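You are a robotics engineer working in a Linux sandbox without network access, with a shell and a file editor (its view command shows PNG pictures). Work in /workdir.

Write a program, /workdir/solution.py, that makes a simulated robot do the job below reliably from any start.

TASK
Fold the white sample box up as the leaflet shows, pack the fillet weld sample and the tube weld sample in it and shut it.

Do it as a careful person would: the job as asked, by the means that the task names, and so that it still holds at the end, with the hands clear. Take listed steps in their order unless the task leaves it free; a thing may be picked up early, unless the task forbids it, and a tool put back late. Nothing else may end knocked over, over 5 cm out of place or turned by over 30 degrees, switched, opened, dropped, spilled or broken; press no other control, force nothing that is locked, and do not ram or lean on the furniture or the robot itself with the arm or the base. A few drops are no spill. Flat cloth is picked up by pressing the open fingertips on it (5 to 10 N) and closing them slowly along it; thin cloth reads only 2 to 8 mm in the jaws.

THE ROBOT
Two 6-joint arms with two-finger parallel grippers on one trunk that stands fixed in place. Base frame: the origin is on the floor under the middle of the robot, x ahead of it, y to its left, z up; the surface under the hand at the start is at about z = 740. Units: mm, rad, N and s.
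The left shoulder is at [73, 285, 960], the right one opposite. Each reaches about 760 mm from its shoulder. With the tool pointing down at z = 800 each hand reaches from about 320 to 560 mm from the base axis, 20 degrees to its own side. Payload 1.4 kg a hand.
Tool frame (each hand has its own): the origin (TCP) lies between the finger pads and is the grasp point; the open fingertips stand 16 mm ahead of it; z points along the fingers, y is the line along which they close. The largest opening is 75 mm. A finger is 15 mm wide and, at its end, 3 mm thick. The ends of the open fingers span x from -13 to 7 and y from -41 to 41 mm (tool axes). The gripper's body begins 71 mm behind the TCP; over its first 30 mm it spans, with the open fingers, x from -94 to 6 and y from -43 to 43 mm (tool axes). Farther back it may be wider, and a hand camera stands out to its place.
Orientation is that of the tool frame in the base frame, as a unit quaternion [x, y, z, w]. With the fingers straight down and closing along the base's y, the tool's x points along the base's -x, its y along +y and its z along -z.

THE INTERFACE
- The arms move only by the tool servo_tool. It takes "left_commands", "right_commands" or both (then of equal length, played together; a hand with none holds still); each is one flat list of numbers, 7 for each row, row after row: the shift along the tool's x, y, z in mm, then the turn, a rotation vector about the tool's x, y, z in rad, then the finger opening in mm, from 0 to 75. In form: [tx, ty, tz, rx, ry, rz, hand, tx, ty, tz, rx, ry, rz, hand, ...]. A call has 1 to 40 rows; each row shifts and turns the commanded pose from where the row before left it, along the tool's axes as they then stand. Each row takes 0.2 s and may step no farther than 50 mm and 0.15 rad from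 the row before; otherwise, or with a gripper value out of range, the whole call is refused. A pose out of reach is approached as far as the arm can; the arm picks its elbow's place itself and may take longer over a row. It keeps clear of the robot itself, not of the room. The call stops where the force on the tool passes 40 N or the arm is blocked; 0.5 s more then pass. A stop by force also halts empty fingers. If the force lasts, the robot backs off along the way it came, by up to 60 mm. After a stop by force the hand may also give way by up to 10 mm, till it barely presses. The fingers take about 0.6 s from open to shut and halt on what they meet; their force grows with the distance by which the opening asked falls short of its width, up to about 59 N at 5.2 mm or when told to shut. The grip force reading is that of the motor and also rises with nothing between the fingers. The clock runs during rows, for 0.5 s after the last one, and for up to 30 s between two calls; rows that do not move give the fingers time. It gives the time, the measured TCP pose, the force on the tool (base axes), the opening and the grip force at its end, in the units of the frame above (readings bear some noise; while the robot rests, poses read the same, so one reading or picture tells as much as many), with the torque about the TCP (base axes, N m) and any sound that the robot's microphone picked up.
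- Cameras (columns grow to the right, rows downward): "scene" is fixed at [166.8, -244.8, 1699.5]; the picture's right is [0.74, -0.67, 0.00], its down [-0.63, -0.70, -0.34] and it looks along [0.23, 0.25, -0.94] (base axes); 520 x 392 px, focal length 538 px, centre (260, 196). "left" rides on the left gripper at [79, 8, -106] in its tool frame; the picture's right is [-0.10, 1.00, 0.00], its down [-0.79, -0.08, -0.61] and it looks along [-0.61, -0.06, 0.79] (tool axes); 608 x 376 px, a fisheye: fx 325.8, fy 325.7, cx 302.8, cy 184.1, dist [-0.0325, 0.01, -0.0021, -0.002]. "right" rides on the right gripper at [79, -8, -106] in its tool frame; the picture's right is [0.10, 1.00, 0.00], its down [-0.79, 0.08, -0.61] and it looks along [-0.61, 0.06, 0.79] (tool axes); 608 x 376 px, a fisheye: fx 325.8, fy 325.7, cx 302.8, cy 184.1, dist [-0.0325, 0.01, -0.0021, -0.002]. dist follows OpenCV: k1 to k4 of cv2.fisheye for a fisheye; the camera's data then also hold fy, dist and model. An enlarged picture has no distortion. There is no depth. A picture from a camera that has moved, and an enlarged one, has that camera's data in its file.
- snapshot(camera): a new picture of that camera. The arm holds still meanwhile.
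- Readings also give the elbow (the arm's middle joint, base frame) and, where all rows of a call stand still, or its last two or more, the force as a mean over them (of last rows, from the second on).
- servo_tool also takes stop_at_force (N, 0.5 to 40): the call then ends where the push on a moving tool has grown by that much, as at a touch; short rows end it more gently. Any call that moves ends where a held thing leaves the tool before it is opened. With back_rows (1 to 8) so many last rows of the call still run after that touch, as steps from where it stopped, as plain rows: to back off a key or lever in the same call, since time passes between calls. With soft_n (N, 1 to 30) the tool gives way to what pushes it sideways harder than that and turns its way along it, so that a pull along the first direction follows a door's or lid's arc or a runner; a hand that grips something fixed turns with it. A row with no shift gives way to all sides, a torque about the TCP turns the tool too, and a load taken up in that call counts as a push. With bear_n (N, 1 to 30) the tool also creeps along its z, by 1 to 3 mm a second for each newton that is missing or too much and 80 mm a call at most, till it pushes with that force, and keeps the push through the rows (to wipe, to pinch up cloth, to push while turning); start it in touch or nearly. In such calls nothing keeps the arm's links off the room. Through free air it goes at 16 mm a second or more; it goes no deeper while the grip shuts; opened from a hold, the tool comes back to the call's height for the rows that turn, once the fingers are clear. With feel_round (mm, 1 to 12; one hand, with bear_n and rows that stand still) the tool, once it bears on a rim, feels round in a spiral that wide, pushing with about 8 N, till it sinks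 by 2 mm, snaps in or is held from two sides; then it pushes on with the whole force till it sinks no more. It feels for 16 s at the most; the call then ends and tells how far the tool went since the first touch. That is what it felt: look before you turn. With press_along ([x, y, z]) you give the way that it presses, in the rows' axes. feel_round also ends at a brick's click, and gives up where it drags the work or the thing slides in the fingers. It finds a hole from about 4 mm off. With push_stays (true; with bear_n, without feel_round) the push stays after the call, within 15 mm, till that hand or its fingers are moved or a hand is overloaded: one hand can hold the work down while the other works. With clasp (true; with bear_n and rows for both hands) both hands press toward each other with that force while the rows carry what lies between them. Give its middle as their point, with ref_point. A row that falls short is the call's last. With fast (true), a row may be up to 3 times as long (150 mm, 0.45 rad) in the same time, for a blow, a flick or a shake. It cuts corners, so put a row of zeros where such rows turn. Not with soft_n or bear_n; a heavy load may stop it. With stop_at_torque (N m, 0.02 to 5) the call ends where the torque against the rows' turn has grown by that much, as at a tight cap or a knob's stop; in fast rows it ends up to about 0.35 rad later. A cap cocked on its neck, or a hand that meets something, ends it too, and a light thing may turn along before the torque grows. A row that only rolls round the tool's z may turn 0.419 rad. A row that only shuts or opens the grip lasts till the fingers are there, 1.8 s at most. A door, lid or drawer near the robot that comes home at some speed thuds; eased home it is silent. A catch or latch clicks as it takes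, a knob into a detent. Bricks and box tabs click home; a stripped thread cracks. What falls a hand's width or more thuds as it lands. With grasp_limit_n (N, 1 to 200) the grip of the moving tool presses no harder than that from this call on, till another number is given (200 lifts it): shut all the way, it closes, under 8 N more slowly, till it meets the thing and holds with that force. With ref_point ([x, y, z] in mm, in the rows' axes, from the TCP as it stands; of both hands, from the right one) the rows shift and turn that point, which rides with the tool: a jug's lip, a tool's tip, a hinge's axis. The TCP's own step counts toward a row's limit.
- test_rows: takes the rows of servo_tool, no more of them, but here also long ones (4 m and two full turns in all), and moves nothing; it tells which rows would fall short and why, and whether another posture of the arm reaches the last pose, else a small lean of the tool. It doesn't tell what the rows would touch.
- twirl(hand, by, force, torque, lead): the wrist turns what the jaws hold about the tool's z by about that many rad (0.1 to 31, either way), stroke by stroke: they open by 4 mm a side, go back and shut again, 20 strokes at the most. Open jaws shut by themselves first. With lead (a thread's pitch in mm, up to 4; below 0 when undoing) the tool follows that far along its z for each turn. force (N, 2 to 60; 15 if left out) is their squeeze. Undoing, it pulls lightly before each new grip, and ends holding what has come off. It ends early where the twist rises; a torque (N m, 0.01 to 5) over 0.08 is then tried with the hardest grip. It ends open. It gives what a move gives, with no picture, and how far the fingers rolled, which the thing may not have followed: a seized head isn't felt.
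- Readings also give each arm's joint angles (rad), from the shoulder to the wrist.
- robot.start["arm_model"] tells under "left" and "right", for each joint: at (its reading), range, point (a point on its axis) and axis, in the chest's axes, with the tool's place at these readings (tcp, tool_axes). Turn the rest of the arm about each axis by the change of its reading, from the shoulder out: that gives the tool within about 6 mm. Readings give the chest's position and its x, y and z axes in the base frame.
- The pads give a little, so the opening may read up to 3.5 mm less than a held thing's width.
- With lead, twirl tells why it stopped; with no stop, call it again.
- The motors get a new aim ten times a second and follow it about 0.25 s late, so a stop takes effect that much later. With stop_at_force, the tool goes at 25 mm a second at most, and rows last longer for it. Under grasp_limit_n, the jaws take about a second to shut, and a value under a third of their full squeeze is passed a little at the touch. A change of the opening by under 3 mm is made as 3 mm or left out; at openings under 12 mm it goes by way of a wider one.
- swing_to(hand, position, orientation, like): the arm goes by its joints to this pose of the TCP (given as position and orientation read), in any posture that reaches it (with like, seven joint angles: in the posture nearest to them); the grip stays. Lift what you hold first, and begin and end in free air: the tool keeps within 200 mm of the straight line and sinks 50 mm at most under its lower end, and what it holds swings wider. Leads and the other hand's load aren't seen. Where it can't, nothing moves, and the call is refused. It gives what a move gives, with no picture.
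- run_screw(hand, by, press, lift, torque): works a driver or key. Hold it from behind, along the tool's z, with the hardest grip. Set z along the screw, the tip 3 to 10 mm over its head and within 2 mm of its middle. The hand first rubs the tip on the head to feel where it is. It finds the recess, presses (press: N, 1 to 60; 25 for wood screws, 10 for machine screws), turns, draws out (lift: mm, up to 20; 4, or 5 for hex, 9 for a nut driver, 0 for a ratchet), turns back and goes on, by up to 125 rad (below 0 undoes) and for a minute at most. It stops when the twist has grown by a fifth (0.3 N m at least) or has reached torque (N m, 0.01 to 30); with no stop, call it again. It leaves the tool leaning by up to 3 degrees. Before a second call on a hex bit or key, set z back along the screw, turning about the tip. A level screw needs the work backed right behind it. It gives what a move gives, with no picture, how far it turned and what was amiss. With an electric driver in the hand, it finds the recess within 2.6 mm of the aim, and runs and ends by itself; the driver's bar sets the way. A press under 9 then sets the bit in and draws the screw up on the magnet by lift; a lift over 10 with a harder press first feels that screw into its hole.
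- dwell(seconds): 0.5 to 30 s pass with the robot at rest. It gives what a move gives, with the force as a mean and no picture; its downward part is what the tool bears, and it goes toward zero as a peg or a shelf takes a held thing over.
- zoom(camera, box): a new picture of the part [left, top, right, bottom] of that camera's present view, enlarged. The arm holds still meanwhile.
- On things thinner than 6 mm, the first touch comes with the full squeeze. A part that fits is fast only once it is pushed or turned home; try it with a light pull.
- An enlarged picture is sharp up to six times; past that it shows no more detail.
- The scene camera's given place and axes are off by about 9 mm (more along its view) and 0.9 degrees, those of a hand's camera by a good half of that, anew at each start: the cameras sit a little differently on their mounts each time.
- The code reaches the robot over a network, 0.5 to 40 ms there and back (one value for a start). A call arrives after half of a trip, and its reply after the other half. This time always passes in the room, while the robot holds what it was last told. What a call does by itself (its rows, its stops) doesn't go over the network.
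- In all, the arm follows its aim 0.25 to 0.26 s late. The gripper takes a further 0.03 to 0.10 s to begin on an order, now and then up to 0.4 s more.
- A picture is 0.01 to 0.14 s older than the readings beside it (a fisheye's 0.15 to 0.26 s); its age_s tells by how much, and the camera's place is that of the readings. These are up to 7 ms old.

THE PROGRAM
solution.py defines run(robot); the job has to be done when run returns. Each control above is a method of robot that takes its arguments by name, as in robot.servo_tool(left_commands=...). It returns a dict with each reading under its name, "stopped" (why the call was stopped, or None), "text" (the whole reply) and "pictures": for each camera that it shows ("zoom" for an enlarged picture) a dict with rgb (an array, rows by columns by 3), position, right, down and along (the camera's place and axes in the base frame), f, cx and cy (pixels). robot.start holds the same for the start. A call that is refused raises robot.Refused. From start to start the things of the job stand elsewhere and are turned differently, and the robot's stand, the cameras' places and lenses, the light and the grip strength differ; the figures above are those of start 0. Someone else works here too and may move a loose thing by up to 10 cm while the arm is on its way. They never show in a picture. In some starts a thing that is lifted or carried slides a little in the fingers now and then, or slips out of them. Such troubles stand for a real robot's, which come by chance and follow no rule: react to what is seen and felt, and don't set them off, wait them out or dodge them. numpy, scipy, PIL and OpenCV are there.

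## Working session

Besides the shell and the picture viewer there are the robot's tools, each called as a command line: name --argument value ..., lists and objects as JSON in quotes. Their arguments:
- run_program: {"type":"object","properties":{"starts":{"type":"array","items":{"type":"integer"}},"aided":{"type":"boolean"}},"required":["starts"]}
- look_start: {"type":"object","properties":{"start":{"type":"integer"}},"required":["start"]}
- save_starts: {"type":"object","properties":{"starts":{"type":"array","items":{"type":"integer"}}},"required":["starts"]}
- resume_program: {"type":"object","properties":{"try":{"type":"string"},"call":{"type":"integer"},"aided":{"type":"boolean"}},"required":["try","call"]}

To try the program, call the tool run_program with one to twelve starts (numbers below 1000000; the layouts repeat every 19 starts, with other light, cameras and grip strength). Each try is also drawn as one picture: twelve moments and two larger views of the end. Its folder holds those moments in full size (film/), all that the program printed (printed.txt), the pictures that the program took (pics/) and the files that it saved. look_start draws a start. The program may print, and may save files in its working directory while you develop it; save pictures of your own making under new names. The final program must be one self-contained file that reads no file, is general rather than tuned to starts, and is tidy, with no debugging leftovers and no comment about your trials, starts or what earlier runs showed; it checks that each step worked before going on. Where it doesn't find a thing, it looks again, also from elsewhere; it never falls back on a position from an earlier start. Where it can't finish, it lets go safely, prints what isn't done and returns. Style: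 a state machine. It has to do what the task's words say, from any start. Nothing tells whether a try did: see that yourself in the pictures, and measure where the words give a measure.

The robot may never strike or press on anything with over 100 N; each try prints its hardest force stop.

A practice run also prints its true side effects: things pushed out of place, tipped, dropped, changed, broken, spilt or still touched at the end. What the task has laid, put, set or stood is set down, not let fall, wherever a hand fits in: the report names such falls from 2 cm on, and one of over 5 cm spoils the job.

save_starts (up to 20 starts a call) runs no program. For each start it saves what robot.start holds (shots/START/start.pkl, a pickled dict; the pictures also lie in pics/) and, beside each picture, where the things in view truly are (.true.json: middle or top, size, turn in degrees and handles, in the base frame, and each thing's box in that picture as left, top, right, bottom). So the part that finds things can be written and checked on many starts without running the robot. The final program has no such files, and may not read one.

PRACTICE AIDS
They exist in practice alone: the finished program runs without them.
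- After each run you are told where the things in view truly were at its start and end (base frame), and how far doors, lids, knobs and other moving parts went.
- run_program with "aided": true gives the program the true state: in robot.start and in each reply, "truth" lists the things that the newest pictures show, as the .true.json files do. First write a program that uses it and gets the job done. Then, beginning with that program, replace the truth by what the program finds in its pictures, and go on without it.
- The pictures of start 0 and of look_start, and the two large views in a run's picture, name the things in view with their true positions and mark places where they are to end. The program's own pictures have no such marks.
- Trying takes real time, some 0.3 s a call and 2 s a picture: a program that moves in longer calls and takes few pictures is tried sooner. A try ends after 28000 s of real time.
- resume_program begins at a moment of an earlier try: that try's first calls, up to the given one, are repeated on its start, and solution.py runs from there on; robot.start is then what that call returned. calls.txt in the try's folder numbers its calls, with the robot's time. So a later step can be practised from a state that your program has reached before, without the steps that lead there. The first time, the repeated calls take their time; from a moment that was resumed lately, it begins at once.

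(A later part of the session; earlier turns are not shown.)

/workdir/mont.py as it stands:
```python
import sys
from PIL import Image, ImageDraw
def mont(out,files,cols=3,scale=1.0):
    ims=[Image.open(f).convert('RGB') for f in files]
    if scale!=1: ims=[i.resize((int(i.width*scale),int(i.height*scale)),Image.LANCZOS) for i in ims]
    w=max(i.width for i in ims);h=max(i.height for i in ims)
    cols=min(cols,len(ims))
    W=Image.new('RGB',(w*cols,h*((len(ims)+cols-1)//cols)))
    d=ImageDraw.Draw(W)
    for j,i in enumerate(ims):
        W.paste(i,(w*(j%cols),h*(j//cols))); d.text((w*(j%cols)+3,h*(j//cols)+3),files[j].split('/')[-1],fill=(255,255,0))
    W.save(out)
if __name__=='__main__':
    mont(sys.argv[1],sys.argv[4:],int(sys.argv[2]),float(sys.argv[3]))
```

```bash
cd /workdir; cat src/c_model.py src/d_fit.py src/e_world.py
```

```text
TABLE = 740.0
CARD = 3.0


def mirrored(points):
    return [(-x, y) for x, y in points]


def flipped(points):
    return [(x, -y) for x, y in points]


def whole(half):
    return half + mirrored(half)[::-1]


SIDE_SHAPE = [(76.5, -78.2), (135.0, -78.2), (135.0, 78.2), (76.5, 78.2)]
EAR_SHAPE = [(79.7, 78.2), (132.7, 78.2), (132.7, 118.0), (122.5, 137.4), (79.7, 137.4)]
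WING_SHAPE = [(72.0, 145.2), (82.0, 147.2), (92.0, 153.7), (102.0, 165.0), (112.0, 180.0), (122.3, 200.0), (122.3, 266.0), (72.0, 285.5)]
# name: (parent, a point of the crease, its axis, the outline on the flat blank)
PANELS = {
    'base': (None, None, None, whole([(76.5, -81.5), (76.5, 81.5)])),
    'side+': ('base', (76.5, 0), (0, -1), SIDE_SHAPE),
    'side-': ('base', (-76.5, 0), (0, 1), mirrored(SIDE_SHAPE)),
    'back ear+': ('side+', (0, 78.2), (1, 0), EAR_SHAPE),
    'back ear-': ('side-', (0, 78.2), (1, 0), mirrored(EAR_SHAPE)),
    'front ear+': ('side+', (0, -78.2), (-1, 0), flipped(EAR_SHAPE)),
    'front ear-': ('side-', (0, -78.2), (-1, 0), flipped(mirrored(EAR_SHAPE))),
    'front': ('base', (0, -81.5), (-1, 0), whole([(78.0, -139.8), (78.0, -81.5)])),
    'top': ('front', (0, -139.8), (-1, 0), whole([(74.0, -146.5), (74.0, -139.8)])),
    'inner': ('top', (0, -146.5), (-1, 0), whole([(71.0, -202.0), (74.0, -146.5)])),
    'back': ('base', (0, 81.5), (1, 0), whole([(76.5, 81.5), (76.5, 139.8)])),
    'lid': ('back', (0, 139.8), (1, 0), whole([(72.0, 139.8), (72.0, 293.0)])),
    'wing+': ('lid', (72.0, 0), (0, -1), WING_SHAPE),
    'wing-': ('lid', (-72.0, 0), (0, 1), mirrored(WING_SHAPE)),
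    'flap': ('lid', (0, 293.0), (1, 0), whole([(67.0, 293.0), (55.5, 341.5)])),
}


def panel_poses(angles):
    """Where each panel of the flat blank (mid-plane at z = 0) lies in the box frame, for crease angles in degrees."""
    poses = {}
    for name, (parent, point, axis, _) in PANELS.items():
        if parent is None:
            poses[name] = pose(p=(0, 0, CARD / 2))
        else:
            R = rot(np.array([*axis, 0.0]) * math.radians(angles.get(name, 0.0)))
            p = np.array([*point, 0.0])
            poses[name] = poses[parent] @ pose(R, p - R @ p)
    return poses


class Camera:
    """A picture with its lens."""

    def __init__(self, picture):
        self.rgb = np.asarray(picture['rgb'])
        axes = np.column_stack([picture['right'], picture['down'], picture['along']])
        u, _, vt = np.linalg.svd(axes)
        self.T = pose(u @ vt, picture['position'])
        self.f = np.array([picture['f'], picture.get('fy', picture['f'])], float)
        self.centre = np.array([picture['cx'], picture['cy']], float) - 0.5
        self.dist = np.asarray(picture['dist'], float) if picture.get('model') == 'fisheye' else None
        self.size = np.array(self.rgb.shape[1::-1])

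    def pixels(self, P):
        """Pixels of points given in the camera's frame."""
        if self.dist is None:
            return self.centre + self.f * P[..., :2] / np.maximum(P[..., 2:], 1e-3)
        r = np.maximum(np.hypot(P[..., 0], P[..., 1]), 1e-9)
        t = np.minimum(np.arctan2(r, P[..., 2]), 1.4)
        k, s = self.dist, t * t
        return self.centre + self.f * P[..., :2] * (t * (1 + s * (k[0] + s * (k[1] + s * (k[2] + s * k[3])))) / r)[..., None]

    def rays(self, uv):
        """Unit rays, in the camera's frame, through pixels."""
        m = (np.asarray(uv, float) - self.centre) / self.f
        if self.dist is None:
            d = np.concatenate([m, np.ones_like(m[..., :1])], -1)
            return d / np.linalg.norm(d, axis=-1, keepdims=True)
        r = np.maximum(np.linalg.norm(m, axis=-1), 1e-9)
        t, k = r.copy(), self.dist
        for _ in range(8):
            s = t * t
            t = r / (1 + s * (k[0] + s * (k[1] + s * (k[2] + s * k[3]))))
        return np.concatenate([m * (np.sin(t) / r)[..., None], np.cos(t)[..., None]], -1)


NAMES = list(PANELS)
CREASES = NAMES[1:]
SLOTS = [[(s * 24.0, -77.0), (s * 24.0, -72.4), (s * 60.8, -72.4), (s * 60.8, -77.0)][::s] for s in (1, -1)]
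TABS = [(-59.0, -26.0), (26.0, 59.0)]


def anticlockwise(points):
    p = np.array(points, float)
    area = np.sum(p[:, 0] * np.roll(p[:, 1], -1) - p[:, 1] * np.roll(p[:, 0], -1))
    return p if area > 0 else p[::-1]


OUTLINES = [anticlockwise(PANELS[n][3]) for n in NAMES]


def depth_inside(outline, xy):
    """How far points lie inside a convex outline (below zero: outside)."""
    side = np.roll(outline, -1, 0) - outline
    normal = np.column_stack([-side[:, 1], side[:, 0]]) / np.linalg.norm(side, axis=1)[:, None]
    return (xy @ normal.T - np.sum(outline * normal, 1)).min(-1)


def edge_samples(spacing=3.0):
    """Points along the cut edges of the blank: panel, place and outward normal."""
    loops = list(enumerate(OUTLINES)) + [(0, anticlockwise(s)[::-1]) for s in SLOTS]
    panel, place, normal = [], [], []
    for k, loop in loops:
        for a, b in zip(loop, np.roll(loop, -1, 0)):
            length = np.linalg.norm(b - a)
            count = max(1, int(length / spacing))
            out = np.array([b[1] - a[1], a[0] - b[0]]) / length
            for p in a + np.outer((np.arange(count) + 0.5) / count, b - a):
                if any(depth_inside(o, p + 0.6 * out) > 0 for j, o in enumerate(OUTLINES) if j != k):
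                    continue
                if NAMES[k] == 'inner' and out[1] < -0.9 and any(lo < p[0] < hi for lo, hi in TABS):
                    p = p + 2.5 * out
                panel.append(k), place.append(p), normal.append(out)
    return np.array(panel), np.array(place), np.array(normal)


EDGE_PANEL, EDGE_PLACE, EDGE_NORMAL = edge_samples()


def moved_by(crease, name):
    while name is not None and name != crease:
        name = PANELS[name][0]
    return name == crease


MOVED = np.array([[moved_by(c, n) for n in NAMES] for c in CREASES])


def hidden_by_panels(eye, points, own, poses):
    hidden = np.zeros(len(points), bool)
    for k, T in enumerate(poses):
        back = inv(T)
        e, p = apply(back, eye), apply(back, points)
        crossing = (e[2] * p[:, 2] < 0) & (np.abs(p[:, 2]) > 0.3) & (own != k)
        if crossing.any():
            s = e[2] / (e[2] - p[crossing, 2])
            hit = e[:2] + s[:, None] * (p[crossing, :2] - e[:2])
            hidden[crossing] |= depth_inside(OUTLINES[k], hit) > -1.5
    return hidden


def gripper_hulls(opening):
    """Convex pieces that cover the fingers and the body, in the tool frame."""
    pieces = []
    for s in (1, -1):
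        rings = [(16, -13, 7, 3.5), (-8, -24, 7, 9), (-62, -75, 7, 33)]
        corners = [[(x, s * (opening / 2 + y), z) for x in (lo, hi) for y in (0, thick)] for z, lo, hi, thick in rings]
        pieces += [corners[0] + corners[1], corners[1] + corners[2]]
    reach = max(45, opening / 2 + 36)
    pieces.append([(x, y, z) for x in (-94, 7) for y in (-reach, reach) for z in (-64, -100)])
    return [np.array(p, float) for p in pieces]


def arm_hulls(hand, tool, opening):
    """Convex pieces that cover a whole arm, in the base frame."""
    cube = np.array([(x, y, z) for x in (-1, 1) for y in (-1, 1) for z in (-1, 1)], float)
    lens = np.array([85.0, 8.0 * SIDE[hand], -112.0])
    pieces = gripper_hulls(opening) + [cube * (40, 40, 50) + (-CRANK, 0, -140), cube * 18 + lens,
                                       np.vstack([cube * 7 + lens, cube * 7 + (-10, 0, -125)])]
    points = joint_axes(hand, tool)[0]
    links = [np.vstack([points[i] + cube * r, points[i + 1] + cube * r]) for i, r in ((0, 50), (1, 42), (2, 38), (3, 45))]
    return [apply(tool, p) for p in pieces] + links


def hull_mask(cam, hulls, margin):
    """Pixels covered by convex pieces given in the camera's frame."""
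    mask = np.zeros(cam.size[::-1], np.uint8)
    for P in hulls:
        i, j = np.triu_indices(len(P), 1)
        dense = np.concatenate([P[i] + s * (P[j] - P[i]) for s in (0, 0.25, 0.5, 0.75, 1)])
        dense = dense[dense[:, 2] > 5]
        if len(dense) > 2:
            uv = np.clip(cam.pixels(dense), -4000, 4000)
            cv2.fillConvexPoly(mask, cv2.convexHull(np.round(uv).astype(np.int32)), 1)
    return cv2.dilate(mask, np.ones((2 * margin + 1,) * 2, np.uint8)) > 0


def sample(image, uv):
    uv = np.asarray(uv, np.float32)
    flat = uv.reshape(-1, 2)
    pad = -len(flat) % 256
    grid = np.concatenate([flat, np.zeros((pad, 2), np.float32)]).reshape(-1, 256, 2)
    out = cv2.remap(image, grid[..., 0], grid[..., 1], cv2.INTER_LINEAR, borderMode=cv2.BORDER_REPLICATE)
    return out.reshape(-1, *image.shape[2:])[:len(flat)].reshape(uv.shape[:-1] + image.shape[2:])


class View:
    """A picture made ready for fitting; read is the tool's pose by the readings, for a hand's camera."""

    def __init__(self, name, cam, read=None):
        self.name, self.cam, self.read = name, cam, read
        smooth = cv2.GaussianBlur(cam.rgb.astype(np.float32), (0, 0), 0.8)
        self.white = np.log(smooth[..., 2] + 25.0)
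        self.usable = np.zeros(cam.size[::-1], np.float32)
        self.usable[3:-3, 3:-3] = 1


def box_pose(x):
    return pose(rot([0, 0, x[2]]), [x[0], x[1], TABLE])


def project_edges(view, C, state):
    """The visible edge samples in a view: index, pixel, normal in the picture, and Jacobians along that normal."""
    B = box_pose(state)
    frames = panel_poses(dict(zip(CREASES, state[3:])))
    poses = np.array([B @ frames[n] for n in NAMES])
    eye = C[:3, 3]
    height = np.einsum('ki,ki->k', eye - poses[:, :3, 3], poses[:, :3, 2])
    M = poses[EDGE_PANEL]
    local = np.column_stack([EDGE_PLACE, CARD / 2 * np.sign(height)[EDGE_PANEL]])
    P = np.einsum('nij,nj->ni', M[:, :3, :3], local) + M[:, :3, 3]
    Q = (P - eye) @ C[:3, :3]
    uv = view.cam.pixels(Q)
    index = np.flatnonzero((Q[:, 2] > 10) & (sample(view.usable, uv) > 0.99))
    index = index[~hidden_by_panels(eye, P[index], EDGE_PANEL[index], poses)]
    P, Q, uv, M = P[index], Q[index], uv[index], M[index]
    D = np.stack([view.cam.pixels(Q + 0.1 * C[k, :3]) - uv for k in range(3)], -1) / 0.1
    out = np.einsum('nij,nj->ni', M[:, :3, :2], EDGE_NORMAL[index])
    along = np.einsum('nij,nj->ni', D, cross(M[:, :3, 2], out))
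    length = np.linalg.norm(along, axis=1)
    normal = np.column_stack([along[:, 1], -along[:, 0]]) / np.maximum(length, 1e-9)[:, None]
    normal *= np.sign(np.einsum('ni,nij,nj->n', normal, D, out))[:, None]
    g = np.einsum('ni,nij->nj', normal, D)
    J_view = -np.column_stack([g, cross(P - eye, g)])
    J_state = np.zeros((len(P), 3 + len(CREASES)))
    J_state[:, :2] = g[:, :2]
    J_state[:, 2] = cross(P - B[:3, 3], g)[:, 2]
    for c, name in enumerate(CREASES):
        _, point, axis, _ = PANELS[name]
        T = poses[c + 1]
        lever = cross(T[:3, :2] @ axis, P - apply(T, [*point, 0.0]))
        J_state[:, 3 + c] = np.sum(lever * g, 1) * MOVED[c, EDGE_PANEL[index]] * math.pi / 180
    return index, uv, normal, J_view, J_state, np.minimum(1.0, length)


def edge_profiles(view, uv, normal, reach):
    """The drop in whiteness across each edge sample, for every whole-pixel offset up to reach."""
    offsets = np.arange(-reach - 2, reach + 3)
    line = uv[:, None] + offsets[None, :, None] * normal[:, None]
    white, usable = sample(view.white, line), sample(view.usable, line) > 0.99
    return (white[:, :-2] - white[:, 2:]) * usable[:, :-2] * usable[:, 2:]


def nearest_edges(view, uv, normal, reach):
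    drop = edge_profiles(view, uv, normal, reach)
    offsets = np.arange(-reach, reach + 1)
    mid = drop[:, 1:-1]
    peak = (mid >= drop[:, :-2]) & (mid > drop[:, 2:]) & (mid > 0.06)
    merit = peak * np.minimum(mid, 0.2) * np.exp(-0.5 * (offsets / (0.7 * reach)) ** 2)
    best, n = merit.argmax(1), np.arange(len(uv))
    a, b, c = drop[n, best], drop[n, best + 1], drop[n, best + 2]
    shift = offsets[best] + 0.5 * (a - c) / np.minimum(a - 2 * b + c, -1e-6) * (merit[n, best] > 0)
    return shift, np.minimum(1.0, b / 0.15) * (merit[n, best] > 0)


# The filter's state: the box, its creases, the scene camera's error and, for each arm, its errors.
BOX, ANGLES, SCENE = slice(0, 3), slice(3, 17), slice(17, 23)
ARM = {'left': 23, 'right': 51}
OFFSET, SAG, FOOT, MOUNT, PLAY = 0, 6, 10, 16, 22
ARM_SIGMA = np.array([0.02, 0.02, 0.02, 0.04, 0.03, 0.03] + [0.002, 0.002, 0.015, 0.01] + [4.0] * 3 + [0.012] * 3
                     + [3.5] * 3 + [0.006] * 3 + [0.0035, 0.003, 0.003, 0.009, 0.006, 0.006])
SCENE_SIGMA = np.array([8.0, 8.0, 12.0, 0.012, 0.012, 0.012])
TIP_CORNER = np.array([6.0, 38.8, 16.0])
SETTLE = (14, 10, 7, 5, 4, 3, 3)


def skew(v):
    return np.array([[0, -v[2], v[1]], [v[2], 0, -v[0]], [-v[1], v[0], 0]])


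def arm_truth(hand, read, x, play=1.0):
    """The true tool pose for a read one, and how a point riding on the tool moves with the arm's errors."""
    e = x[ARM[hand]:ARM[hand] + len(ARM_SIGMA)]
    points, axes = joint_axes(hand, read)
    masses = (((points[1] + points[2]) / 2, 1.4, 1), ((points[2] + points[3]) / 2, 1.0, 2), (points[4], 0.6, 3),
              (apply(read, [-CRANK, 0, -100]), 0.8, 5))
    load = np.array([sum(-9.81e-3 * m * cross(c - points[j], UP) @ axes[j] for c, m, last in masses if last >= j)
                     for j in range(1, 5)])
    slip = e[OFFSET:SAG] + play * e[PLAY:]
    slip[1:5] += e[SAG:FOOT] * load
    T = pose(p=e[FOOT:FOOT + 3]) @ turned_about(points[0], e[FOOT + 3:MOUNT])
    for point, axis, angle in zip(points, axes, slip):
        T = T @ turned_about(point, axis * angle)

    def jacobian(at):
        J = np.zeros((6, len(ARM_SIGMA)))
        J[:, OFFSET:SAG] = np.vstack([cross(axes, at - points).T, axes.T])
        J[:, SAG:FOOT] = J[:, 1:5] * load
        J[:, FOOT:MOUNT] = np.eye(6)
        J[:3, FOOT + 3:MOUNT] = -skew(at - points[0])
        J[:, PLAY:] = J[:, OFFSET:SAG] * play
        return J

    return T @ read, jacobian


class Belief:
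    """A mean and a covariance, with how well they explained the last pictures."""

    def __init__(self, x, P):
        self.x, self.P = x.copy(), P.copy()
        self.seen, self.matched = np.zeros(len(NAMES)), np.zeros(len(NAMES))
        self.share = self.score = 0.0

    def loosen(self, index, sigma, value=None):
        """Adds doubt to one entry; with a value, starts it afresh."""
        if value is not None:
            self.x[index] = value
            self.P[index, :] = self.P[:, index] = 0
        self.P[index, index] += sigma ** 2

    def panel_share(self, name):
        k = NAMES.index(name)
        return self.matched[k] / max(self.seen[k], 1.0)


class World:
    """What is known of the box and of the robot's own errors, kept up from pictures."""

    def __init__(self, rig):
        self.rig = rig
        sigma = np.concatenate([[200.0, 200.0, 1.0], np.full(14, 0.3), SCENE_SIGMA, ARM_SIGMA, ARM_SIGMA])
        self.belief = Belief(np.zeros(len(sigma)), np.diag(sigma ** 2))
        self.mount = {h: pose(aim([-0.6095, -0.0598 * SIDE[h], 0.7906], [-0.787, -0.0767 * SIDE[h], -0.6124]),
                              [79.4, 7.8 * SIDE[h], -106.3]) for h in HANDS}
        self.last_look = {h: rig.at[h].copy() for h in HANDS}

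    @property
    def box(self):
        return box_pose(self.belief.x)

    @property
    def angles(self):
        return dict(zip(CREASES, self.belief.x[ANGLES]))

    def expect(self, crease, value, sigma):
        self.belief.loosen(3 + CREASES.index(crease), sigma, value)

    def nudged(self, mm, degrees):
        """The box may have moved by about this much."""
        for index, sigma in enumerate((mm, mm, math.radians(degrees))):
            self.belief.loosen(index, sigma)

    def kept_play(self, hand, read):
        step = inv(self.last_look[hand]) @ read
        return 0.8 * math.exp(-np.linalg.norm(step[:3, 3]) / 150 - np.linalg.norm(rotvec(step[:3, :3])) / 0.6)

    def tool(self, hand, read=None):
        read = self.rig.at[hand] if read is None else read
        return arm_truth(hand, read, self.belief.x, self.kept_play(hand, read))[0]

    def reading_for(self, hand, T):
        """The pose that the readings show when the tool truly stands at T."""
        read = T
        for _ in range(3):
            read = read @ inv(self.tool(hand, read)) @ T
        return read

    def camera(self, view, x):
        """The true place of a view's camera, and its twist by the state."""
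        J = np.zeros((6, len(x)))
        if view.read is None:
            J[:, SCENE] = np.eye(6)
            e, T = x[SCENE], view.cam.T
            return pose(rot(e[3:]) @ T[:3, :3], T[:3, 3] + e[:3]), J
        first = ARM[view.name]
        tool, jacobian = arm_truth(view.name, view.read, x)
        C = tool @ self.true_mount(view.name, x)
        J[:, first:first + len(ARM_SIGMA)] = jacobian(C[:3, 3])
        J[:3, first + MOUNT:first + MOUNT + 3] = J[3:, first + MOUNT + 3:first + PLAY] = tool[:3, :3]
        return C, J

    def true_mount(self, hand, x):
        e, M = x[ARM[hand] + MOUNT:ARM[hand] + PLAY], self.mount[hand]
        return pose(rot(e[3:]) @ M[:3, :3], M[:3, 3] + e[:3])

    def view(self, name, picture):
        """Prepares a picture: notes the hand's pose and blanks out what the robot hides."""
        cam, b = Camera(picture), self.belief
        view = View(name, cam, None if name == 'scene' else cam.T @ inv(self.mount[name]))
        if view.read is not None:
            kept = self.kept_play(name, view.read)
            part = slice(ARM[name] + PLAY, ARM[name] + len(ARM_SIGMA))
            b.x[part] *= kept
            b.P[part, :] *= kept
            b.P[:, part] *= kept
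            b.P[part, part] += (1 - kept ** 2) * np.diag(ARM_SIGMA[PLAY:] ** 2)
            self.last_look[name] = view.read
        back = inv(self.camera(view, b.x)[0])
        for h in HANDS:
            if h == name:
                hulls = [apply(inv(self.true_mount(h, b.x)), p) for p in gripper_hulls(self.rig.width[h])]
            else:
                hulls = [apply(back, p) for p in arm_hulls(h, self.tool(h), self.rig.width[h])]
            view.usable[hull_mask(cam, hulls, 4)] = 0
        return view

    def fit(self, views, prior, start=None, reaches=SETTLE):
        """The belief after laying the model's edges on those in the views."""
        x = (prior.x if start is None else start).copy()
        root = np.linalg.cholesky(prior.P + 1e-12 * np.eye(len(x)))
        information = np.eye(len(x))
        for reach in reaches:
            rows = []
            for view in views:
                C, twist = self.camera(view, x)
                index, uv, normal, J_view, J_state, density = project_edges(view, C, x[:17])
                if len(index):
                    shift, strength = nearest_edges(view, uv, normal, reach)
                    J = J_view @ twist
                    J[:, :17] += J_state
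                    rows.append((J @ root, shift, strength * density))
            if not rows:
                break
            J, shift, weight = (np.concatenate(part) for part in zip(*rows))
            pull = np.linalg.solve(root, prior.x - x)
            step = np.zeros(len(x))
            for width in (0.6 * reach, 0.4 * reach, 0.25 * reach):
                w = weight / (1 + ((shift - J @ step) / width) ** 2) ** 2 / (2.0 + 0.3 * reach * reach)
                information = np.eye(len(x)) + (J.T * w) @ J
                step = np.linalg.solve(information, pull + J.T @ (w * shift))
            x += root @ step
        result = Belief(x, root @ np.linalg.solve(information, root.T))
        result.P = (result.P + result.P.T) / 2
        for view in views:
            index, uv, normal, _, _, density = project_edges(view, self.camera(view, x)[0], x[:17])
            if len(index):
                shift, strength = nearest_edges(view, uv, normal, 3)
                hit = density * strength * np.exp(-0.5 * (shift / 1.2) ** 2)
                result.seen += np.bincount(EDGE_PANEL[index], density, len(NAMES))
                result.matched += np.bincount(EDGE_PANEL[index], hit, len(NAMES))
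        result.share = result.matched.sum() / max(result.seen.sum(), 1.0)
        surprise = np.sum(np.linalg.solve(root, x - prior.x) ** 2)
        result.score = result.matched.sum() - 0.3 * result.seen.sum() - 0.5 * surprise
        return result

    def see_fingertips(self, hand, picture):
        """Finds how the hand's camera sits from where the open fingertips show; True if both did."""
        cam, b = Camera(picture), self.belief
        corners = np.array([TIP_CORNER * [1, s, 1] + [0, s * (self.rig.width[hand] - 75) / 2, 0] for s in (1, -1)])

        def shown(x):
            return cam.pixels(apply(inv(self.true_mount(hand, x)), corners))

        found = [fingertip(cam.rgb, uv) for uv in shown(b.x)]
        if any(tip is None for tip in found):
            return False
        J = np.zeros((4, len(b.x)))
        for k in range(ARM[hand] + MOUNT, ARM[hand] + PLAY):
            step = 1e-3 * np.eye(len(b.x))[k]
            J[:, k] = (shown(b.x + step) - shown(b.x)).ravel() / 1e-3
        miss = (np.array(found) - shown(b.x)).ravel()
        S = J @ b.P @ J.T + 0.6 ** 2 * np.eye(4)
        if miss @ np.linalg.solve(S, miss) > 25:
            return False
        gain = b.P @ J.T @ np.linalg.inv(S)
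        b.x += gain @ miss
        b.P -= gain @ S @ gain.T
        return True


def fingertip(rgb, near, reach=30):
    """The point of the dark finger that rises into the window round near, or None."""
    left, top = int(near[0]) - reach, int(near[1]) - reach
    zoom = 4
    grey = cv2.resize(rgb[top:top + 2 * reach + 20, left:left + 2 * reach, 0].astype(np.float32), None,
                      fx=zoom, fy=zoom, interpolation=cv2.INTER_CUBIC)
    dark, light = np.percentile(grey[-20 * zoom:], 15), np.median(grey[:reach * zoom])
    if light < 1.6 * dark + 15:
        return None
    count, labels, stats, _ = cv2.connectedComponentsWithStats((grey < (dark + light) / 2).astype(np.uint8))
    rising = [k for k in range(1, count) if stats[k, 1] + stats[k, 3] == len(grey) and stats[k, 1] > 2 * zoom]
    if not rising:
        return None
    k = max(rising, key=lambda k: stats[k, 4])
    row = stats[k, 1]
    widths = [np.sum(labels[min(row + d * zoom, len(grey) - 1)] == k) / zoom for d in (2, 12)]
    if not (3 < widths[0] < 12 and 9 < widths[1] < 24):
        return None
    column = np.flatnonzero(labels[row + zoom] == k).mean()
    return np.array([left + (column + 0.5) / zoom - 0.5, top + row / zoom - 0.5])
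```

```bash
cd /workdir; cat src/dev.py; cat mk.sh last.sh viz.py; ls runs; ls exp* 2>/dev/null
```

```text
import pickle
LOG = []
_f = open('log.txt', 'w')
np.set_printoptions(precision=1, suppress=True, linewidth=200)
def log(*a):
    print(*a, file=_f, flush=True)
def truth(reply):
    return {t['name'].replace('white sample box ', ''): t for t in reply.get('truth', [])}
def true_box(reply):
    th = truth(reply)
    c = np.array(th['white sample box']['centre'][:2]); v = np.zeros(2)
    y = math.radians(th['white sample box']['yaw'])
    return pose(rot([0, 0, y]), [c[0], c[1], 740.0])
def angles(reply):
    th = truth(reply)
    b = th.get('white sample box', {})
    return ' '.join('%s=%.0f' % (''.join(w[0] for w in n.split()) if n != 'lid' else n, t['now']) for n, t in sorted(th.items()) if 'now' in t) + ' box=%s %s tilt %s' % (b.get('centre'), b.get('yaw'), b.get('tilt'))
def keep(rig, cam, tag, pic=None):
    p = rig.snap(cam) if pic is None else pic
    LOG.append(dict(tag=tag, cam=cam, pic=p, at=dict(rig.at), cmd=dict(rig.cmd), force=dict(rig.force), torque=dict(rig.torque), joints=dict(rig.joints), width=dict(rig.width), truth=truth(rig.reply)))
    pickle.dump(LOG, open('data.pkl', 'wb'))
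    return p
def state(rig, h, tag=''):
    log(tag, h, 'at', rig.at[h][:3, 3], 'cmd-at', rig.cmd[h][:3, 3] - rig.at[h][:3, 3], 'dR', np.degrees(rotvec(rig.cmd[h][:3, :3] @ rig.at[h][:3, :3].T)), 'F', rig.force[h], 'w', rig.width[h], rig.reply.get('stopped') or '')
def zoom_at(rig, P, half=45):
    c = rig.robot.start['pictures']['scene'] if 'scene' in rig.robot.start.get('pictures', {}) else rig.snap('scene')
    d = np.asarray(P) - c['position']; u = c['cx'] + c['f'] * (d @ c['right']) / (d @ c['along']); v = c['cy'] + c['f'] * (d @ c['down']) / (d @ c['along'])
    u = np.clip(u, half, 520 - half); v = np.clip(v, half * .75, 392 - half * .75)
    return rig.zoom('scene', [u - half, v - half * .75, u + half, v + half * .75])
TN={'side+':'right side','side-':'left side','back ear+':'right back ear','back ear-':'left back ear','front ear+':'right front ear','front ear-':'left front ear','front':'front wall','top':'wall top','inner':'inner wall','back':'back wall','lid':'lid','wing+':'right lid wing','wing-':'left lid wing','flap':'lid flap'}
def angles(reply):
    th = truth(reply)
    b = th.get('white sample box', {})
    return ' '.join('%s=%.0f' % (k, th[v]['now']) for k, v in TN.items() if v in th and abs(th[v]['now']) > 0.5) + ' box=%s %s tilt %s' % (b.get('centre'), b.get('yaw'), b.get('tilt'))
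def seed(w, reply, sig=1.0):
    th = truth(reply); b = th['white sample box']
    for i, (v, s) in enumerate(zip((b['centre'][0], b['centre'][1], math.radians(b['yaw'])), (sig, sig, 0.01 * sig))): w.belief.loosen(i, s, v)
    for k, v in TN.items():
        if v in th: w.expect(k, th[v]['now'], 1.0)
def look(w, h, reaches=(30, 20) + SETTLE, tag=''):
    p = keep(w.rig, h, tag)
    v = w.view(h, p); before = w.tool(h)[:3, 3] if h != 'scene' else 0
    r = w.fit([v], w.belief, reaches=reaches)
    if r.share > 0.45: w.belief = r
    LOG[-1]['x'] = w.belief.x.copy(); LOG[-1]['P'] = w.belief.P.copy()
    log('  look', h, tag, 'share %.2f seen %d' % (r.share, r.seen.sum()), 'moved', (w.tool(h)[:3, 3] - before) if h != 'scene' else '')
    return p
def tipstate(w, h, tag='', tip=(0, 0, 16)):
    rig = w.rig
    log(tag, h, 'tip', apply(inv(w.box) @ w.tool(h), tip), 'miss', rig.miss(h) @ w.box[:3, :3], 'felt', rig.felt(h) @ w.box[:3, :3], 'F', -rig.force[h] @ w.box[:3, :3], rig.reply.get('stopped') or '', '|', angles(rig.reply))
def at_box(w, h, tip, R, point=(0, 0, 16)):
    T = pose(R, np.asarray(tip, float) - R @ np.asarray(point, float))
    return w.reading_for(h, w.box @ T)
def lean(toward, deg, cam_dir):
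    """fingers pointing down, leaning so that the tip leads toward a direction (deg); camera on the cam_dir side (azimuths in degrees, box frame)"""
    a, c = math.radians(toward), math.radians(cam_dir)
    R = aim([0, 0, -1], [math.sin(c), -math.cos(c), 0])
    return rot(np.array([math.sin(a), -math.cos(a), 0]) * math.radians(deg)) @ R
def calibrate(w):
    rig = w.rig
    park = {'left': pose(aim([0,0,-1],[0,1,0]), [300, 350, 950]), 'right': pose(aim([0,0,-1],[0,1,0]), [300, -300, 950])}
    rig.play({h: rig.track(h, [park[h]]) for h in HANDS})
    keep(rig, 'scene', 'scene')
    for h in HANDS:
        s = SIDE[h]
        for i, (p, cd) in enumerate([((40, 0, 130), 180 - 40 * s), ((30, 60 * s, 50), 180 - 90 * s), ((60, 0, 50), 180)]):
            rig.move(h, at_box(w, h, p, lean(0, 0, cd)), rest=3, opening=75 if i == 0 else 0)
            pic = look(w, h, (40, 30, 20) + SETTLE)
            if i == 0: log('tips', w.see_fingertips(h, pic), w.belief.x[ARM[h] + MOUNT:ARM[h] + MOUNT + 3])
        rig.move(h, at_box(w, h, (50, 0, 150), lean(0, 0, 180)), park[h])
    return park
def reach(w, h, T, tag=''):
    q, slack = joints_for(h, T)
    log('  reach', tag, h, np.degrees(q).round(), 'slack %.0f' % slack, 'LIMIT' if (q < JOINT_LOW).any() or (q > JOINT_HIGH).any() else '')
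class Rec:
    """dev wrapper: counts calls, logs stops"""
    def __init__(self, robot, n=0):
        self.r, self.n, self.start, self.Refused, self.verbose = robot, n, robot.start, robot.Refused, False
        self.last_truth = robot.start
    def __getattr__(self, name):
        f = getattr(self.r, name)
        def call(**k):
            out = f(**k); self.n += 1
            if out.get('truth'): self.last_truth = out
            odd = [l for l in out['text'].split('\n') if not l.startswith(('time_s', 'left_', 'right_', 'chest', 'left joints allow', 'right joints allow', 'truth', 'picture')) and l.strip()]
            if name not in ('snapshot', 'zoom', 'test_rows') and (out.get('stopped') or odd): log('   !! call', self.n, name, out.get('stopped'), '::', ' | '.join(odd)[:500])
            return out
        return call
def ckpt(w, name, **extra):
    rig = w.rig
    d = dict(n=rig.robot.n, rig={k: v for k, v in rig.__dict__.items() if k not in ('robot', 'reply')},
             w={k: (v.__dict__ if isinstance(v, Belief) else v) for k, v in w.__dict__.items() if k != 'rig'}, extra=extra)
    pickle.dump(d, open('ck_%s.pkl' % name, 'wb')); log('CKPT', name, 'call', rig.robot.n)
def restore(robot, path):
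    d = pickle.load(open('/workdir/runs/' + path, 'rb'))
    rig = Rig.__new__(Rig); rig.__dict__.update(d['rig']); rig.robot = Rec(robot, d['n']); rig.reply = robot.start
    w = World(rig); b = d['w'].pop('belief'); w.__dict__.update(d['w']); w.belief.__dict__.update(b)
    return rig, w, d['extra']
def both(w, tag=''):
    rig = w.rig; B = w.box
    log(tag, ' '.join('%s tip %s felt %s F %s;' % (h[0], apply(inv(B) @ w.tool(h), (0, 0, 16)), rig.felt(h) @ B[:3, :3], -rig.force[h] @ B[:3, :3]) for h in HANDS), angles(rig.reply))
def shot(w, P=(0, 0, 30), half=70):
    keep(w.rig, 'scene', 'z', zoom_at(w.rig, apply(w.box, P), half))
def pry(w, h, hinge, out, radius, along, R, op, F, T, top, follow=1.0, da=4, show=3, back=True):
    """friction lift of an edge; hinge = distance of the hinge from the centre along out"""
    rig = w.rig; out = np.array([*out, 0.0]); side = np.cross(out, UP); Bx = w.box[:3, :3]
    sgn = np.sign(R[:, 1] @ out); pt = (-1.5, sgn * op / 2 if op else -3 * sgn, 16)
    def way(a, r, z, f):
        M = rot(side * math.radians(a))
        p = out * hinge + side * along + M @ (out * r + UP * z)
        return Way(at_box(w, h, p, rot(side * math.radians(a * follow)) @ R, pt), op, Bx @ M @ (out * f[0] + UP * f[1]))
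    rig.move(h, way(0, radius + 5, 60, (0, 0)), way(0, radius + 8, 20, (0, 0)), rest=3); look(w, h)
    rig.move(h, way(0, radius + 6, 1, (0, 0)), way(0, radius + 6, 0, (0, -2)), step=6); tipstate(w, h, 'down', pt)
    rig.move(h, way(0, radius - 3, 0, (-F, -2)), step=3); tipstate(w, h, 'load', pt)
    A = np.arange(da, top + .1, da)
    for i in range(0, len(A), show):
        rig.move(h, *[way(a, radius - 4, 2, (-F, T * min(1, a / 12))) for a in A[i:i + show]], step=6); tipstate(w, h, 'a=%d' % A[i:i + show][-1], pt)
    if back:
        rig.move(h, way(top, radius - 4, 2, (0, 0)), way(top, radius + 10, 2, (0, 0)), way(0, radius + 10, 60, (0, 0)), step=10); tipstate(w, h, 'off', pt)
    return way
#!/bin/bash
cd /workdir; cat src/[a-y]_*.py src/dev.py "$@" > solution.py; python3 -c "import ast;ast.parse(open('solution.py').read())"
#!/bin/bash
# usage: last.sh [grep pattern for pics] [cols] [scale] [n last]
cd /workdir; R=$(ls -d runs/*|tail -1); cat $R/log.txt | cut -c1-${W:-260}; tail -5 $R/printed.txt
[ -n "$1" ] && python3 mont.py tmp/a.png ${2:-3} ${3:-0.85} $(ls $R/pics/*.png | grep -E "$1" | tail -${4:-9})
import sys,pickle,glob,re
src=''.join(open(f).read() for f in sorted(glob.glob('/workdir/src/[a-y]_*.py')))
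exec(compile(src,'lib','exec'))
np.set_printoptions(precision=1,suppress=True,linewidth=200)
TN={'side+':'right side','side-':'left side','back ear+':'right back ear','back ear-':'left back ear','front ear+':'right front ear','front ear-':'left front ear','front':'front wall','top':'wall top','inner':'inner wall','back':'back wall','lid':'lid','wing+':'right lid wing','wing-':'left lid wing','flap':'lid flap'}
def tstate(th):
    b=th['white sample box']
    return pose(rot([0,0,math.radians(b['yaw'])]),[*b['centre'][:2],740]),{k:th[v]['now'] for k,v in TN.items() if v in th}
def draw(cam,CB,ang,img=None,col=(0,255,0),s=1):
    """CB: box -> camera"""
    if img is None: img=cv2.resize(cam.rgb,None,fx=s,fy=s,interpolation=cv2.INTER_CUBIC)
    for n,T in panel_poses(ang).items():
        o=np.array(PANELS[n][3]);M=CB@T
        z=1.5*np.sign(inv(M)[2,3])
        pts=np.concatenate([np.linspace(o[i],o[(i+1)%len(o)],12) for i in range(len(o))])
        P=apply(M,np.c_[pts,np.full(len(pts),z)])
        uv=(cam.pixels(P)+.5)*s-.5
        if (P[:,2]>-20).all(): cv2.polylines(img,[np.round(uv*16).astype(np.int32)],True,col,1,cv2.LINE_AA,4)
    return img
def sheet(ims,cols,out='/workdir/tmp/a.png',scale=1,labels=None):
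    h=max(i.shape[0] for i in ims);w=max(i.shape[1] for i in ims);cols=min(cols,len(ims))
    W=np.zeros((h*((len(ims)+cols-1)//cols),w*cols,3),np.uint8)
    for j,i in enumerate(ims):
        W[h*(j//cols):h*(j//cols)+i.shape[0],w*(j%cols):w*(j%cols)+i.shape[1]]=i
        if labels: cv2.putText(W,str(labels[j]),(w*(j%cols)+4,h*(j//cols)+16),0,0.55,(255,255,0),1,cv2.LINE_AA)
    if scale!=1: W=cv2.resize(W,None,fx=scale,fy=scale,interpolation=cv2.INTER_AREA)
    cv2.imwrite(out,W[...,::-1])
002_start6
003_start5
004_start16
005_start16
006_start16
007_start16
008_start16
009_start16
010_start16
011_start16
012_start16
013_start16
014_start16
015_start3
exp1.py
exp2.py
exp3.py
exp4.py
exp5.py
exp6.py
```

```bash
cd /workdir; cat exp5.py; echo ------; cat exp4.py; ls pics | head; ls tmp | head -50; python3 -c "
import json;d=json.load(open('shots/2/pics/000_scene.true.json'));print(json.dumps(d)[:3500])"
```

```text
def run(robot):
    rig, w, _ = restore(robot, '008_start16/ck_hover.pkl'); h = 'left'
    def test(T):
        step = inv(rig.cmd[h]) @ T
        r = rig.robot.test_rows(left_commands=[*map(float, step[:3, 3]), *map(float, rotvec(step[:3, :3])), 0.0])
        log({k: v for k, v in r.items() if k != 'truth'})
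    test(at_box(w, h, (135, 0, 25), lean(180, -18, 90)))
    test(at_box(w, h, (135, 0, 25), lean(180, -30, 90)))
    test(at_box(w, h, (135, 0, 25), lean(180, 10, 90)))
    rig.move(h, at_box(w, h, (0, 150, 120), lean(0, 0, 90)))
    test(at_box(w, h, (-140, 40, 60), lean(0, 20, 90)))
    test(at_box(w, h, (-140, 40, 5), lean(0, 0, 90)))
    rig.move(h, at_box(w, h, (-140, 40, 60), lean(0, 20, 90))); both(w); log(rig.reply['text'][:1500]); log(list(rig.reply))
    shot(w, (-50, 0, 100), 130)
------


def run(robot):
    rig = Rig(Rec(robot)); w = World(rig); seed(w, robot.start)
    park = calibrate(w)
    ckpt(w, 'cal')
    Rh = lean(60, 40, 240)
    rig.move('right', at_box(w, 'right', (0, -30, 40), Rh), opening=0); look(w, 'right')
    T = at_box(w, 'right', (0, -30, 3), Rh)
    rig.robot.verbose = True
    rig.move('right', T, Way(T, push=(0, 0, -12)), step=8); both(w, 'hold')
    rig.robot.verbose = False
    R = lean(250, 25, 90); h = 'left'
    sgn = np.sign(R[0, 1]); pt = (-1.5, sgn * 15, 16)
    T = at_box(w, h, (142, 30, 25), R, pt); reach(w, h, T)
    rig.move(h, at_box(w, h, (130, 60, 80), R, pt), T, opening=30, rest=3); both(w, 'hover'); look(w, h)
    ckpt(w, 'hover')
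    for p, f in (((141, 30, 1), (0, 0, 0)), ((141, 30, 1), (0, 0, -2)), ((135, 30, 1), (0, 0, -2)), ((135, 30, 1), (-2, 0, -2)), ((135, 30, 1), (-3.5, 0, -1))):
        rig.move(h, Way(at_box(w, h, p, R, pt), push=f), step=4); tipstate(w, h, str(p), pt)
    both(w); keep(rig, h, ''); shot(w, [80, 0, 30])
    for a in (5, 10, 15, 20, 30, 45, 60, 75, 90, 0):
        if a == 0:
            rig.move(h, at_box(w, h, (125, 30, 45), R, pt), step=5, opening=75); tipstate(w, h, 'back', pt); break
        r = math.radians(a); rad = max(45, 58.5 - a * .3)
        rig.move(h, Way(at_box(w, h, (76.5 + rad * math.cos(r), 30, rad * math.sin(r)), R, pt), push=(-3.5 * max(0, 1 - a / 60), 0, 0)), step=3); tipstate(w, h, 'a=%d' % a, pt)
        if a in (20, 60, 90): keep(rig, h, ''); shot(w, [80, 0, 30])
    rig.move(h, at_box(w, h, (125, 70, 80), R, pt), step=10); shot(w, [80, 0, 30]); tipstate(w, h, 'off', pt)
    rig.read(robot.dwell(seconds=10)); both(w, 'later')
a.png
b.png
fit1.pkl
m0.png
m1.png
src_old
{"time_s": 0.0, "things": [{"name": "white sample box", "centre": [417.0, 39.0, 741.0], "size": [153.0, 163.0, 3.0], "yaw": 0.0, "tilt": 0, "foot_top_z": [740.0, 743.0], "box": [233, 217, 276, 253]}, {"name": "fillet weld sample", "centre": [645.0, -259.0, 749.0], "size": [80.0, 40.0, 18.0], "yaw": -50.0, "tilt": 0, "foot_top_z": [740.0, 758.0], "box": [253, 175, 262, 186]}, {"name": "white sample box inside", "top": [417.0, 41.0, 743.0], "size": [126.0, 126.0], "yaw": 0.0}, {"name": "tube weld sample", "centre": [253.0, -176.0, 751.0], "size": [90.0, 20.0, 20.0], "yaw": 91.0, "tilt": 1, "foot_top_z": [740.0, 761.0], "box": [309, 214, 324, 229]}, {"name": "white sample box inner wall", "centre": [416.0, -136.0, 741.0], "handles": [[416.0, -156.0, 741.0]], "moves": "turns", "axis": [-1.0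, 0.0, 0.0], "pivot": [416.0, -107.0, 741.0], "now": -0.0, "shut_open": [90.0, 0.0]}, {"name": "large ball finial", "centre": [396.0, 520.0, 766.0], "size": [36.0, 36.0, 52.0], "yaw": -90.0, "tilt": 0, "foot_top_z": [740.0, 792.0], "box": [178, 296, 188, 310]}, {"name": "white sample box wall top", "centre": [416.0, -104.0, 741.0], "moves": "turns", "axis": [-1.0, 0.0, 0.0], "pivot": [416.0, -100.0, 741.0], "now": -0.0, "shut_open": [90.0, 0.0]}, {"name": "white sample box left front ear", "centre": [311.0, -68.0, 741.0], "handles": [[322.0, -90.0, 741.0]], "moves": "turns", "axis": [-1.0, 0.0, 0.0], "pivot": [310.0, -38.0, 741.0], "now": -0.0, "shut_open": [90.0, 0.0], "box": [294, 226, 299, 236]}, {"name": "white sample box front wall", "centre": [416.0, -71.0, 741.0], "moves": "turns", "axis": [-1.0, 0.0, 0.0], "pivot": [417.0, -42.0, 741.0], "now": -0.0, "shut_open": [90.0, 0.0], "box": [255, 210, 272, 225]}, {"name": "white sample box lid flap", "centre": [418.0, 356.0, 741.0], "handles": [[418.0, 374.0, 741.0]], "moves": "turns", "axis": [1.0, 0.0, 0.0], "pivot": [418.0, 332.0, 741.0], "now": 0.0, "shut_open": [90.0, 0.0], "box": [194, 267, 225, 289]}, {"name": "white sample box left lid wing", "centre": [323.0, 259.0, 741.0], "handles": [[304.0, 274.0, 741.0]], "moves": "turns", "axis": [0.0, 1.0, 0.0], "pivot": [346.0, 256.0, 741.0], "now": 0.0, "shut_open": [90.0, 0.0], "box": [228, 261, 252, 285]}, {"name": "large ball finial", "centre": [396.0, 590.0, 766.0], "size": [36.0, 36.0, 52.0], "yaw": -90.0, "tilt": 0, "foot_top_z": [740.0, 792.0], "box": [165, 308, 175, 322]}, {"name": "small ball finial", "centre": [466.0, 520.0, 760.0], "size": [24.0, 24.0, 41.0], "yaw": -90.0, "tilt": 0, "foot_top_z": [740.0, 781.0], "box": [167, 290, 174, 301]}, {"name": "white sample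 box lid", "centre": [418.0, 256.0, 741.0], "moves": "turns", "axis": [1.0, 0.0, 0.0], "pivot": [418.0, 179.0, 741.0], "now": 0.0, "shut_open": [90.0, 0.0], "box": [199, 246, 251, 283]}, {"name": "white sample box right front ear", "centre": [522.0, -69.0, 741.0], "handles": [[518.0, -91.0, 741.0]], "moves": "turns", "axis": [-1.0, 0.0, 0.0], "pivot": [523.0, -39.0, 741.0], "now": -0.0, "shut_open": [90.0, 0.0], "box": [245, 209, 262, 217]}, {"name": "small ball finial", "centre": [466.0, 590.0, 760.0], "size": [24.0, 24.0, 41.0], "yaw": -90.0, "tilt": 0, "foot_top_z": [740.0, 781.0], "box": [153, 302, 160, 313]}]}
```

View /workdir/start0/pics/000_scene.png

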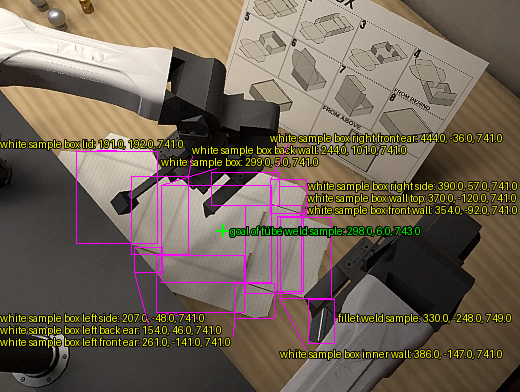

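```bash
cd /workdir; cat > t12.py <<'E'
import json,glob
for s in range(19):
    seen={}
    for f in glob.glob(f'shots/{s}/pics/*.true.json'):
        for t in json.load(open(f))['things']:
            if 'sample box ' in t['name']: continue
            seen[(t['name'],tuple(t.get('centre',[0])[:2]))]=t
    c=json.load(open(f'shots/{s}/pics/000_scene.json'))
    print(s,' | '.join('%s %d,%d,%d'%(k[0].replace('white sample ','').replace(' weld sample','')[:12],*k[1],t['yaw']) for k,t in sorted(seen.items(),key=lambda kv:kv[0][0],reverse=True) if 'finial' not in k[0]), '| fin',[(int(k[1][0]),int(k[1][1])) for k in seen if 'finial' in k[0] and abs(k[1][1])<560], 'cam',[int(v) for v in c['position']])
E
python3 t12.py; cat t9.py | head -60
```

```text
0 box 299,5,30 | tube 493,-227,-8 | fillet 330,-248,37 | fin [] cam [166, -244, 1699]
1 box 375,14,35 | tube 317,-239,-115 | fillet 452,-250,143 | fin [] cam [35, 787, 1760]
2 box 417,39,0 | tube 253,-176,91 | fillet 645,-259,-50 | fin [(396, 520), (466, 520)] cam [-602, 1384, 2326]
3 box 408,189,11 | tube 470,-90,3 | fillet 671,43,39 | fin [] cam [415, 879, 1417]
4 box 310,110,-33 | tube 575,-176,-52 | fillet 454,-66,-171 | fin [] cam [14, 606, 1505]
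5 box 469,127,9 | tube 413,-221,122 | fillet 575,-111,61 | fin [] cam [508, 864, 1361]
6 box 429,-124,-33 | tube 350,-452,-60 | leaflet 668,-362,-148 | fillet 257,-386,-132 | fin [] cam [568, 584, 1440]
7 box 388,127,-6 | tube 623,-99,14 | fillet 502,-119,-79 | fin [] cam [56, 1044, 1598]
8 box 446,154,-10 | tube 582,-92,-48 | fillet 326,-121,7 | fin [] cam [286, 84, 1842]
9 box 389,110,-13 | tube 314,-231,-67 | fillet 457,-309,82 | fin [] cam [-338, 1063, 2061]
10 box 456,177,26 | tube 439,-203,-163 | fillet 399,-90,151 | fin [] cam [277, 766, 1476]
11 box 522,235,25 | tube 490,-171,-103 | fillet 391,-262,-161 | fin [] cam [370, 885, 1454]
12 box 295,54,19 | tube 545,-108,-10 | fillet 500,-217,67 | fin [] cam [32, 718, 1343]
13 box 450,164,-28 | tube 302,-114,162 | fillet 539,-214,129 | fin [] cam [414, 812, 1563]
14 box 320,123,47 | tube 522,-62,93 | fillet 470,-144,115 | fin [] cam [154, -496, 1689]
15 box 432,170,-17 | tube 561,-171,179 | fillet 362,-130,-110 | fin [] cam [276, 888, 1391]
16 box 273,34,1 | tube 556,-212,86 | fillet 423,-137,90 | fin [] cam [246, 732, 1439]
17 box 407,29,-34 | tube 533,-257,-30 | fillet 578,-155,5 | fin [] cam [284, 724, 1391]
18 box 331,35,31 | tube 259,-338,-129 | fillet 466,-269,-62 | fin [] cam [52, -392, 2142]
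exec(open('t8.py').read().split('p0=np.array')[0])
def arm(h,Ts,w):
    Ts=np.array(Ts);JA=[joint_axes(h,joints_for(h,T)[0]) for T in Ts];J=np.array([a for a,b in JA]);A=np.array([b for a,b in JA])
    link=(J[:,4]-J[:,3])/74
    return dict(T=Ts,J=J,L=np.stack([-A[:,4],A[:,3],link],2),w=np.array(w),s=SIDE[h])
def pack(L): return arm('left',[T for d,T in L],[d['width']['left'] for d,T in L]),arm('right',[d['at']['right'] for d,T in L],[d['width']['right'] for d,T in L])
FING=np.array([(-2,1,9,6),(-6,4,-15,10),(-10,12,-50,14),(-35,12,-48,14),(-60,14,-62,12.)])
BODY=np.array([(-14,25,-84,18),(-44,25,-84,18),(-78,25,-80,15.)])
MID=np.array([(-44,0,-120,30),(-44,0,-166,32),(85,0,-112,10),(40,0,-120,5.)])
LINK=np.array([(55,0,0,35),(45,0,-45,25),(0,0,-74,36.)])
q0=np.r_[FING.ravel(),BODY.ravel(),MID.ravel(),LINK.ravel(),35,  150,840,890, 5, 50,100, 60]
def ch(a,p):
    f,b,m,l=p[:20].reshape(-1,4),p[20:32].reshape(-1,4),p[32:48].reshape(-1,4),p[48:60].reshape(-1,4);n=len(a['T'])
    loc=np.concatenate([f[None,:,:3]*[1,s,1]+a['w'][:,None,None]*[0,s/2,0] for s in (1,-1)]+[np.broadcast_to(x,(n,)+x.shape) for x in (b[:,:3],b[:,:3]*[1,-1,1],m[:,:3]*[1,a['s'],1])],1)
    P=np.einsum('nij,nkj->nki',a['T'][:,:3,:3],loc)+a['T'][:,None,:3,3]
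    Q=np.einsum('nij,kj->nki',a['L'],l[:,:3])+a['J'][:,4,None]
    F=np.stack([a['J'][:,3]+(a['J'][:,2]-a['J'][:,3])*u for u in (.2,.4,.6)],1)
    return np.concatenate([P,Q,F],1),np.r_[f[:,3],f[:,3],b[:,3],b[:,3],m[:,3],l[:,3],[p[60]]*3]
def dh(Q,p):
    a,ra=ch(Q[0],p);b,rb=ch(Q[1],p)
    g=np.linalg.norm(a[:,:,None]-b[:,None],axis=3)-ra[:,None]-rb[None]-p[64];g=g.reshape(len(g),-1)
    return g.min(1),g.argmin(1)
def db(Q,p):
    a,r=ch(Q[0],p);e=np.maximum(np.array([-100,-450,p[62]])-a,a-np.array([p[61],450,p[63]]))
    g=np.linalg.norm(np.maximum(e,0),axis=2)+np.minimum(e.max(2),0)-r
    e=np.stack([np.hypot(a[...,0]-60,a[...,1]-300)-p[65],a[...,2]-900-p[66],880-a[...,2]],2);g2=np.linalg.norm(np.maximum(e,0),axis=2)+np.minimum(e.max(2),0)-r
    g3=np.where(a[...,2]<880,np.hypot(a[...,0],a[...,1])-p[67]-r,999)
    g=np.concatenate([g,g2,g3],1)
    return g.min(1),g.argmin(1)
H,HF,Bo,BF=[pack([c for c in L if c[0]['kind']==k]) for k in ('hand','body') for L in (C,Fr)]
def res(p): return np.r_[dh(H,p)[0],np.minimum(0,dh(HF,p)[0]),db(Bo,p)[0],np.minimum(0,db(BF,p)[0]),(p-q0)*np.r_[[0.3]*61,[0.03]*7]]
r=least_squares(res,q0,loss='soft_l1',f_scale=3,max_nfev=80);p=r.x;print(r.cost);print(p[:60].reshape(-1,4).round().tolist(),p[60:].round())
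g,i=dh(H,p);print(np.percentile(g,[0,5,25,50,75,95,100]),dh(HF,p)[0].min())
print([(round(a),int(b//26),int(b%26)) for a,b in zip(g,i) if abs(a)>10])
g,i=db(Bo,p);print(np.percentile(g,[0,5,25,50,75,95,100]),db(BF,p)[0].min())
print([(round(a),int(b//26),int(b%26),T[:3,3].round().tolist()) for a,b,T in zip(g,i,Bo[0]['T']) if abs(a)>10])
```

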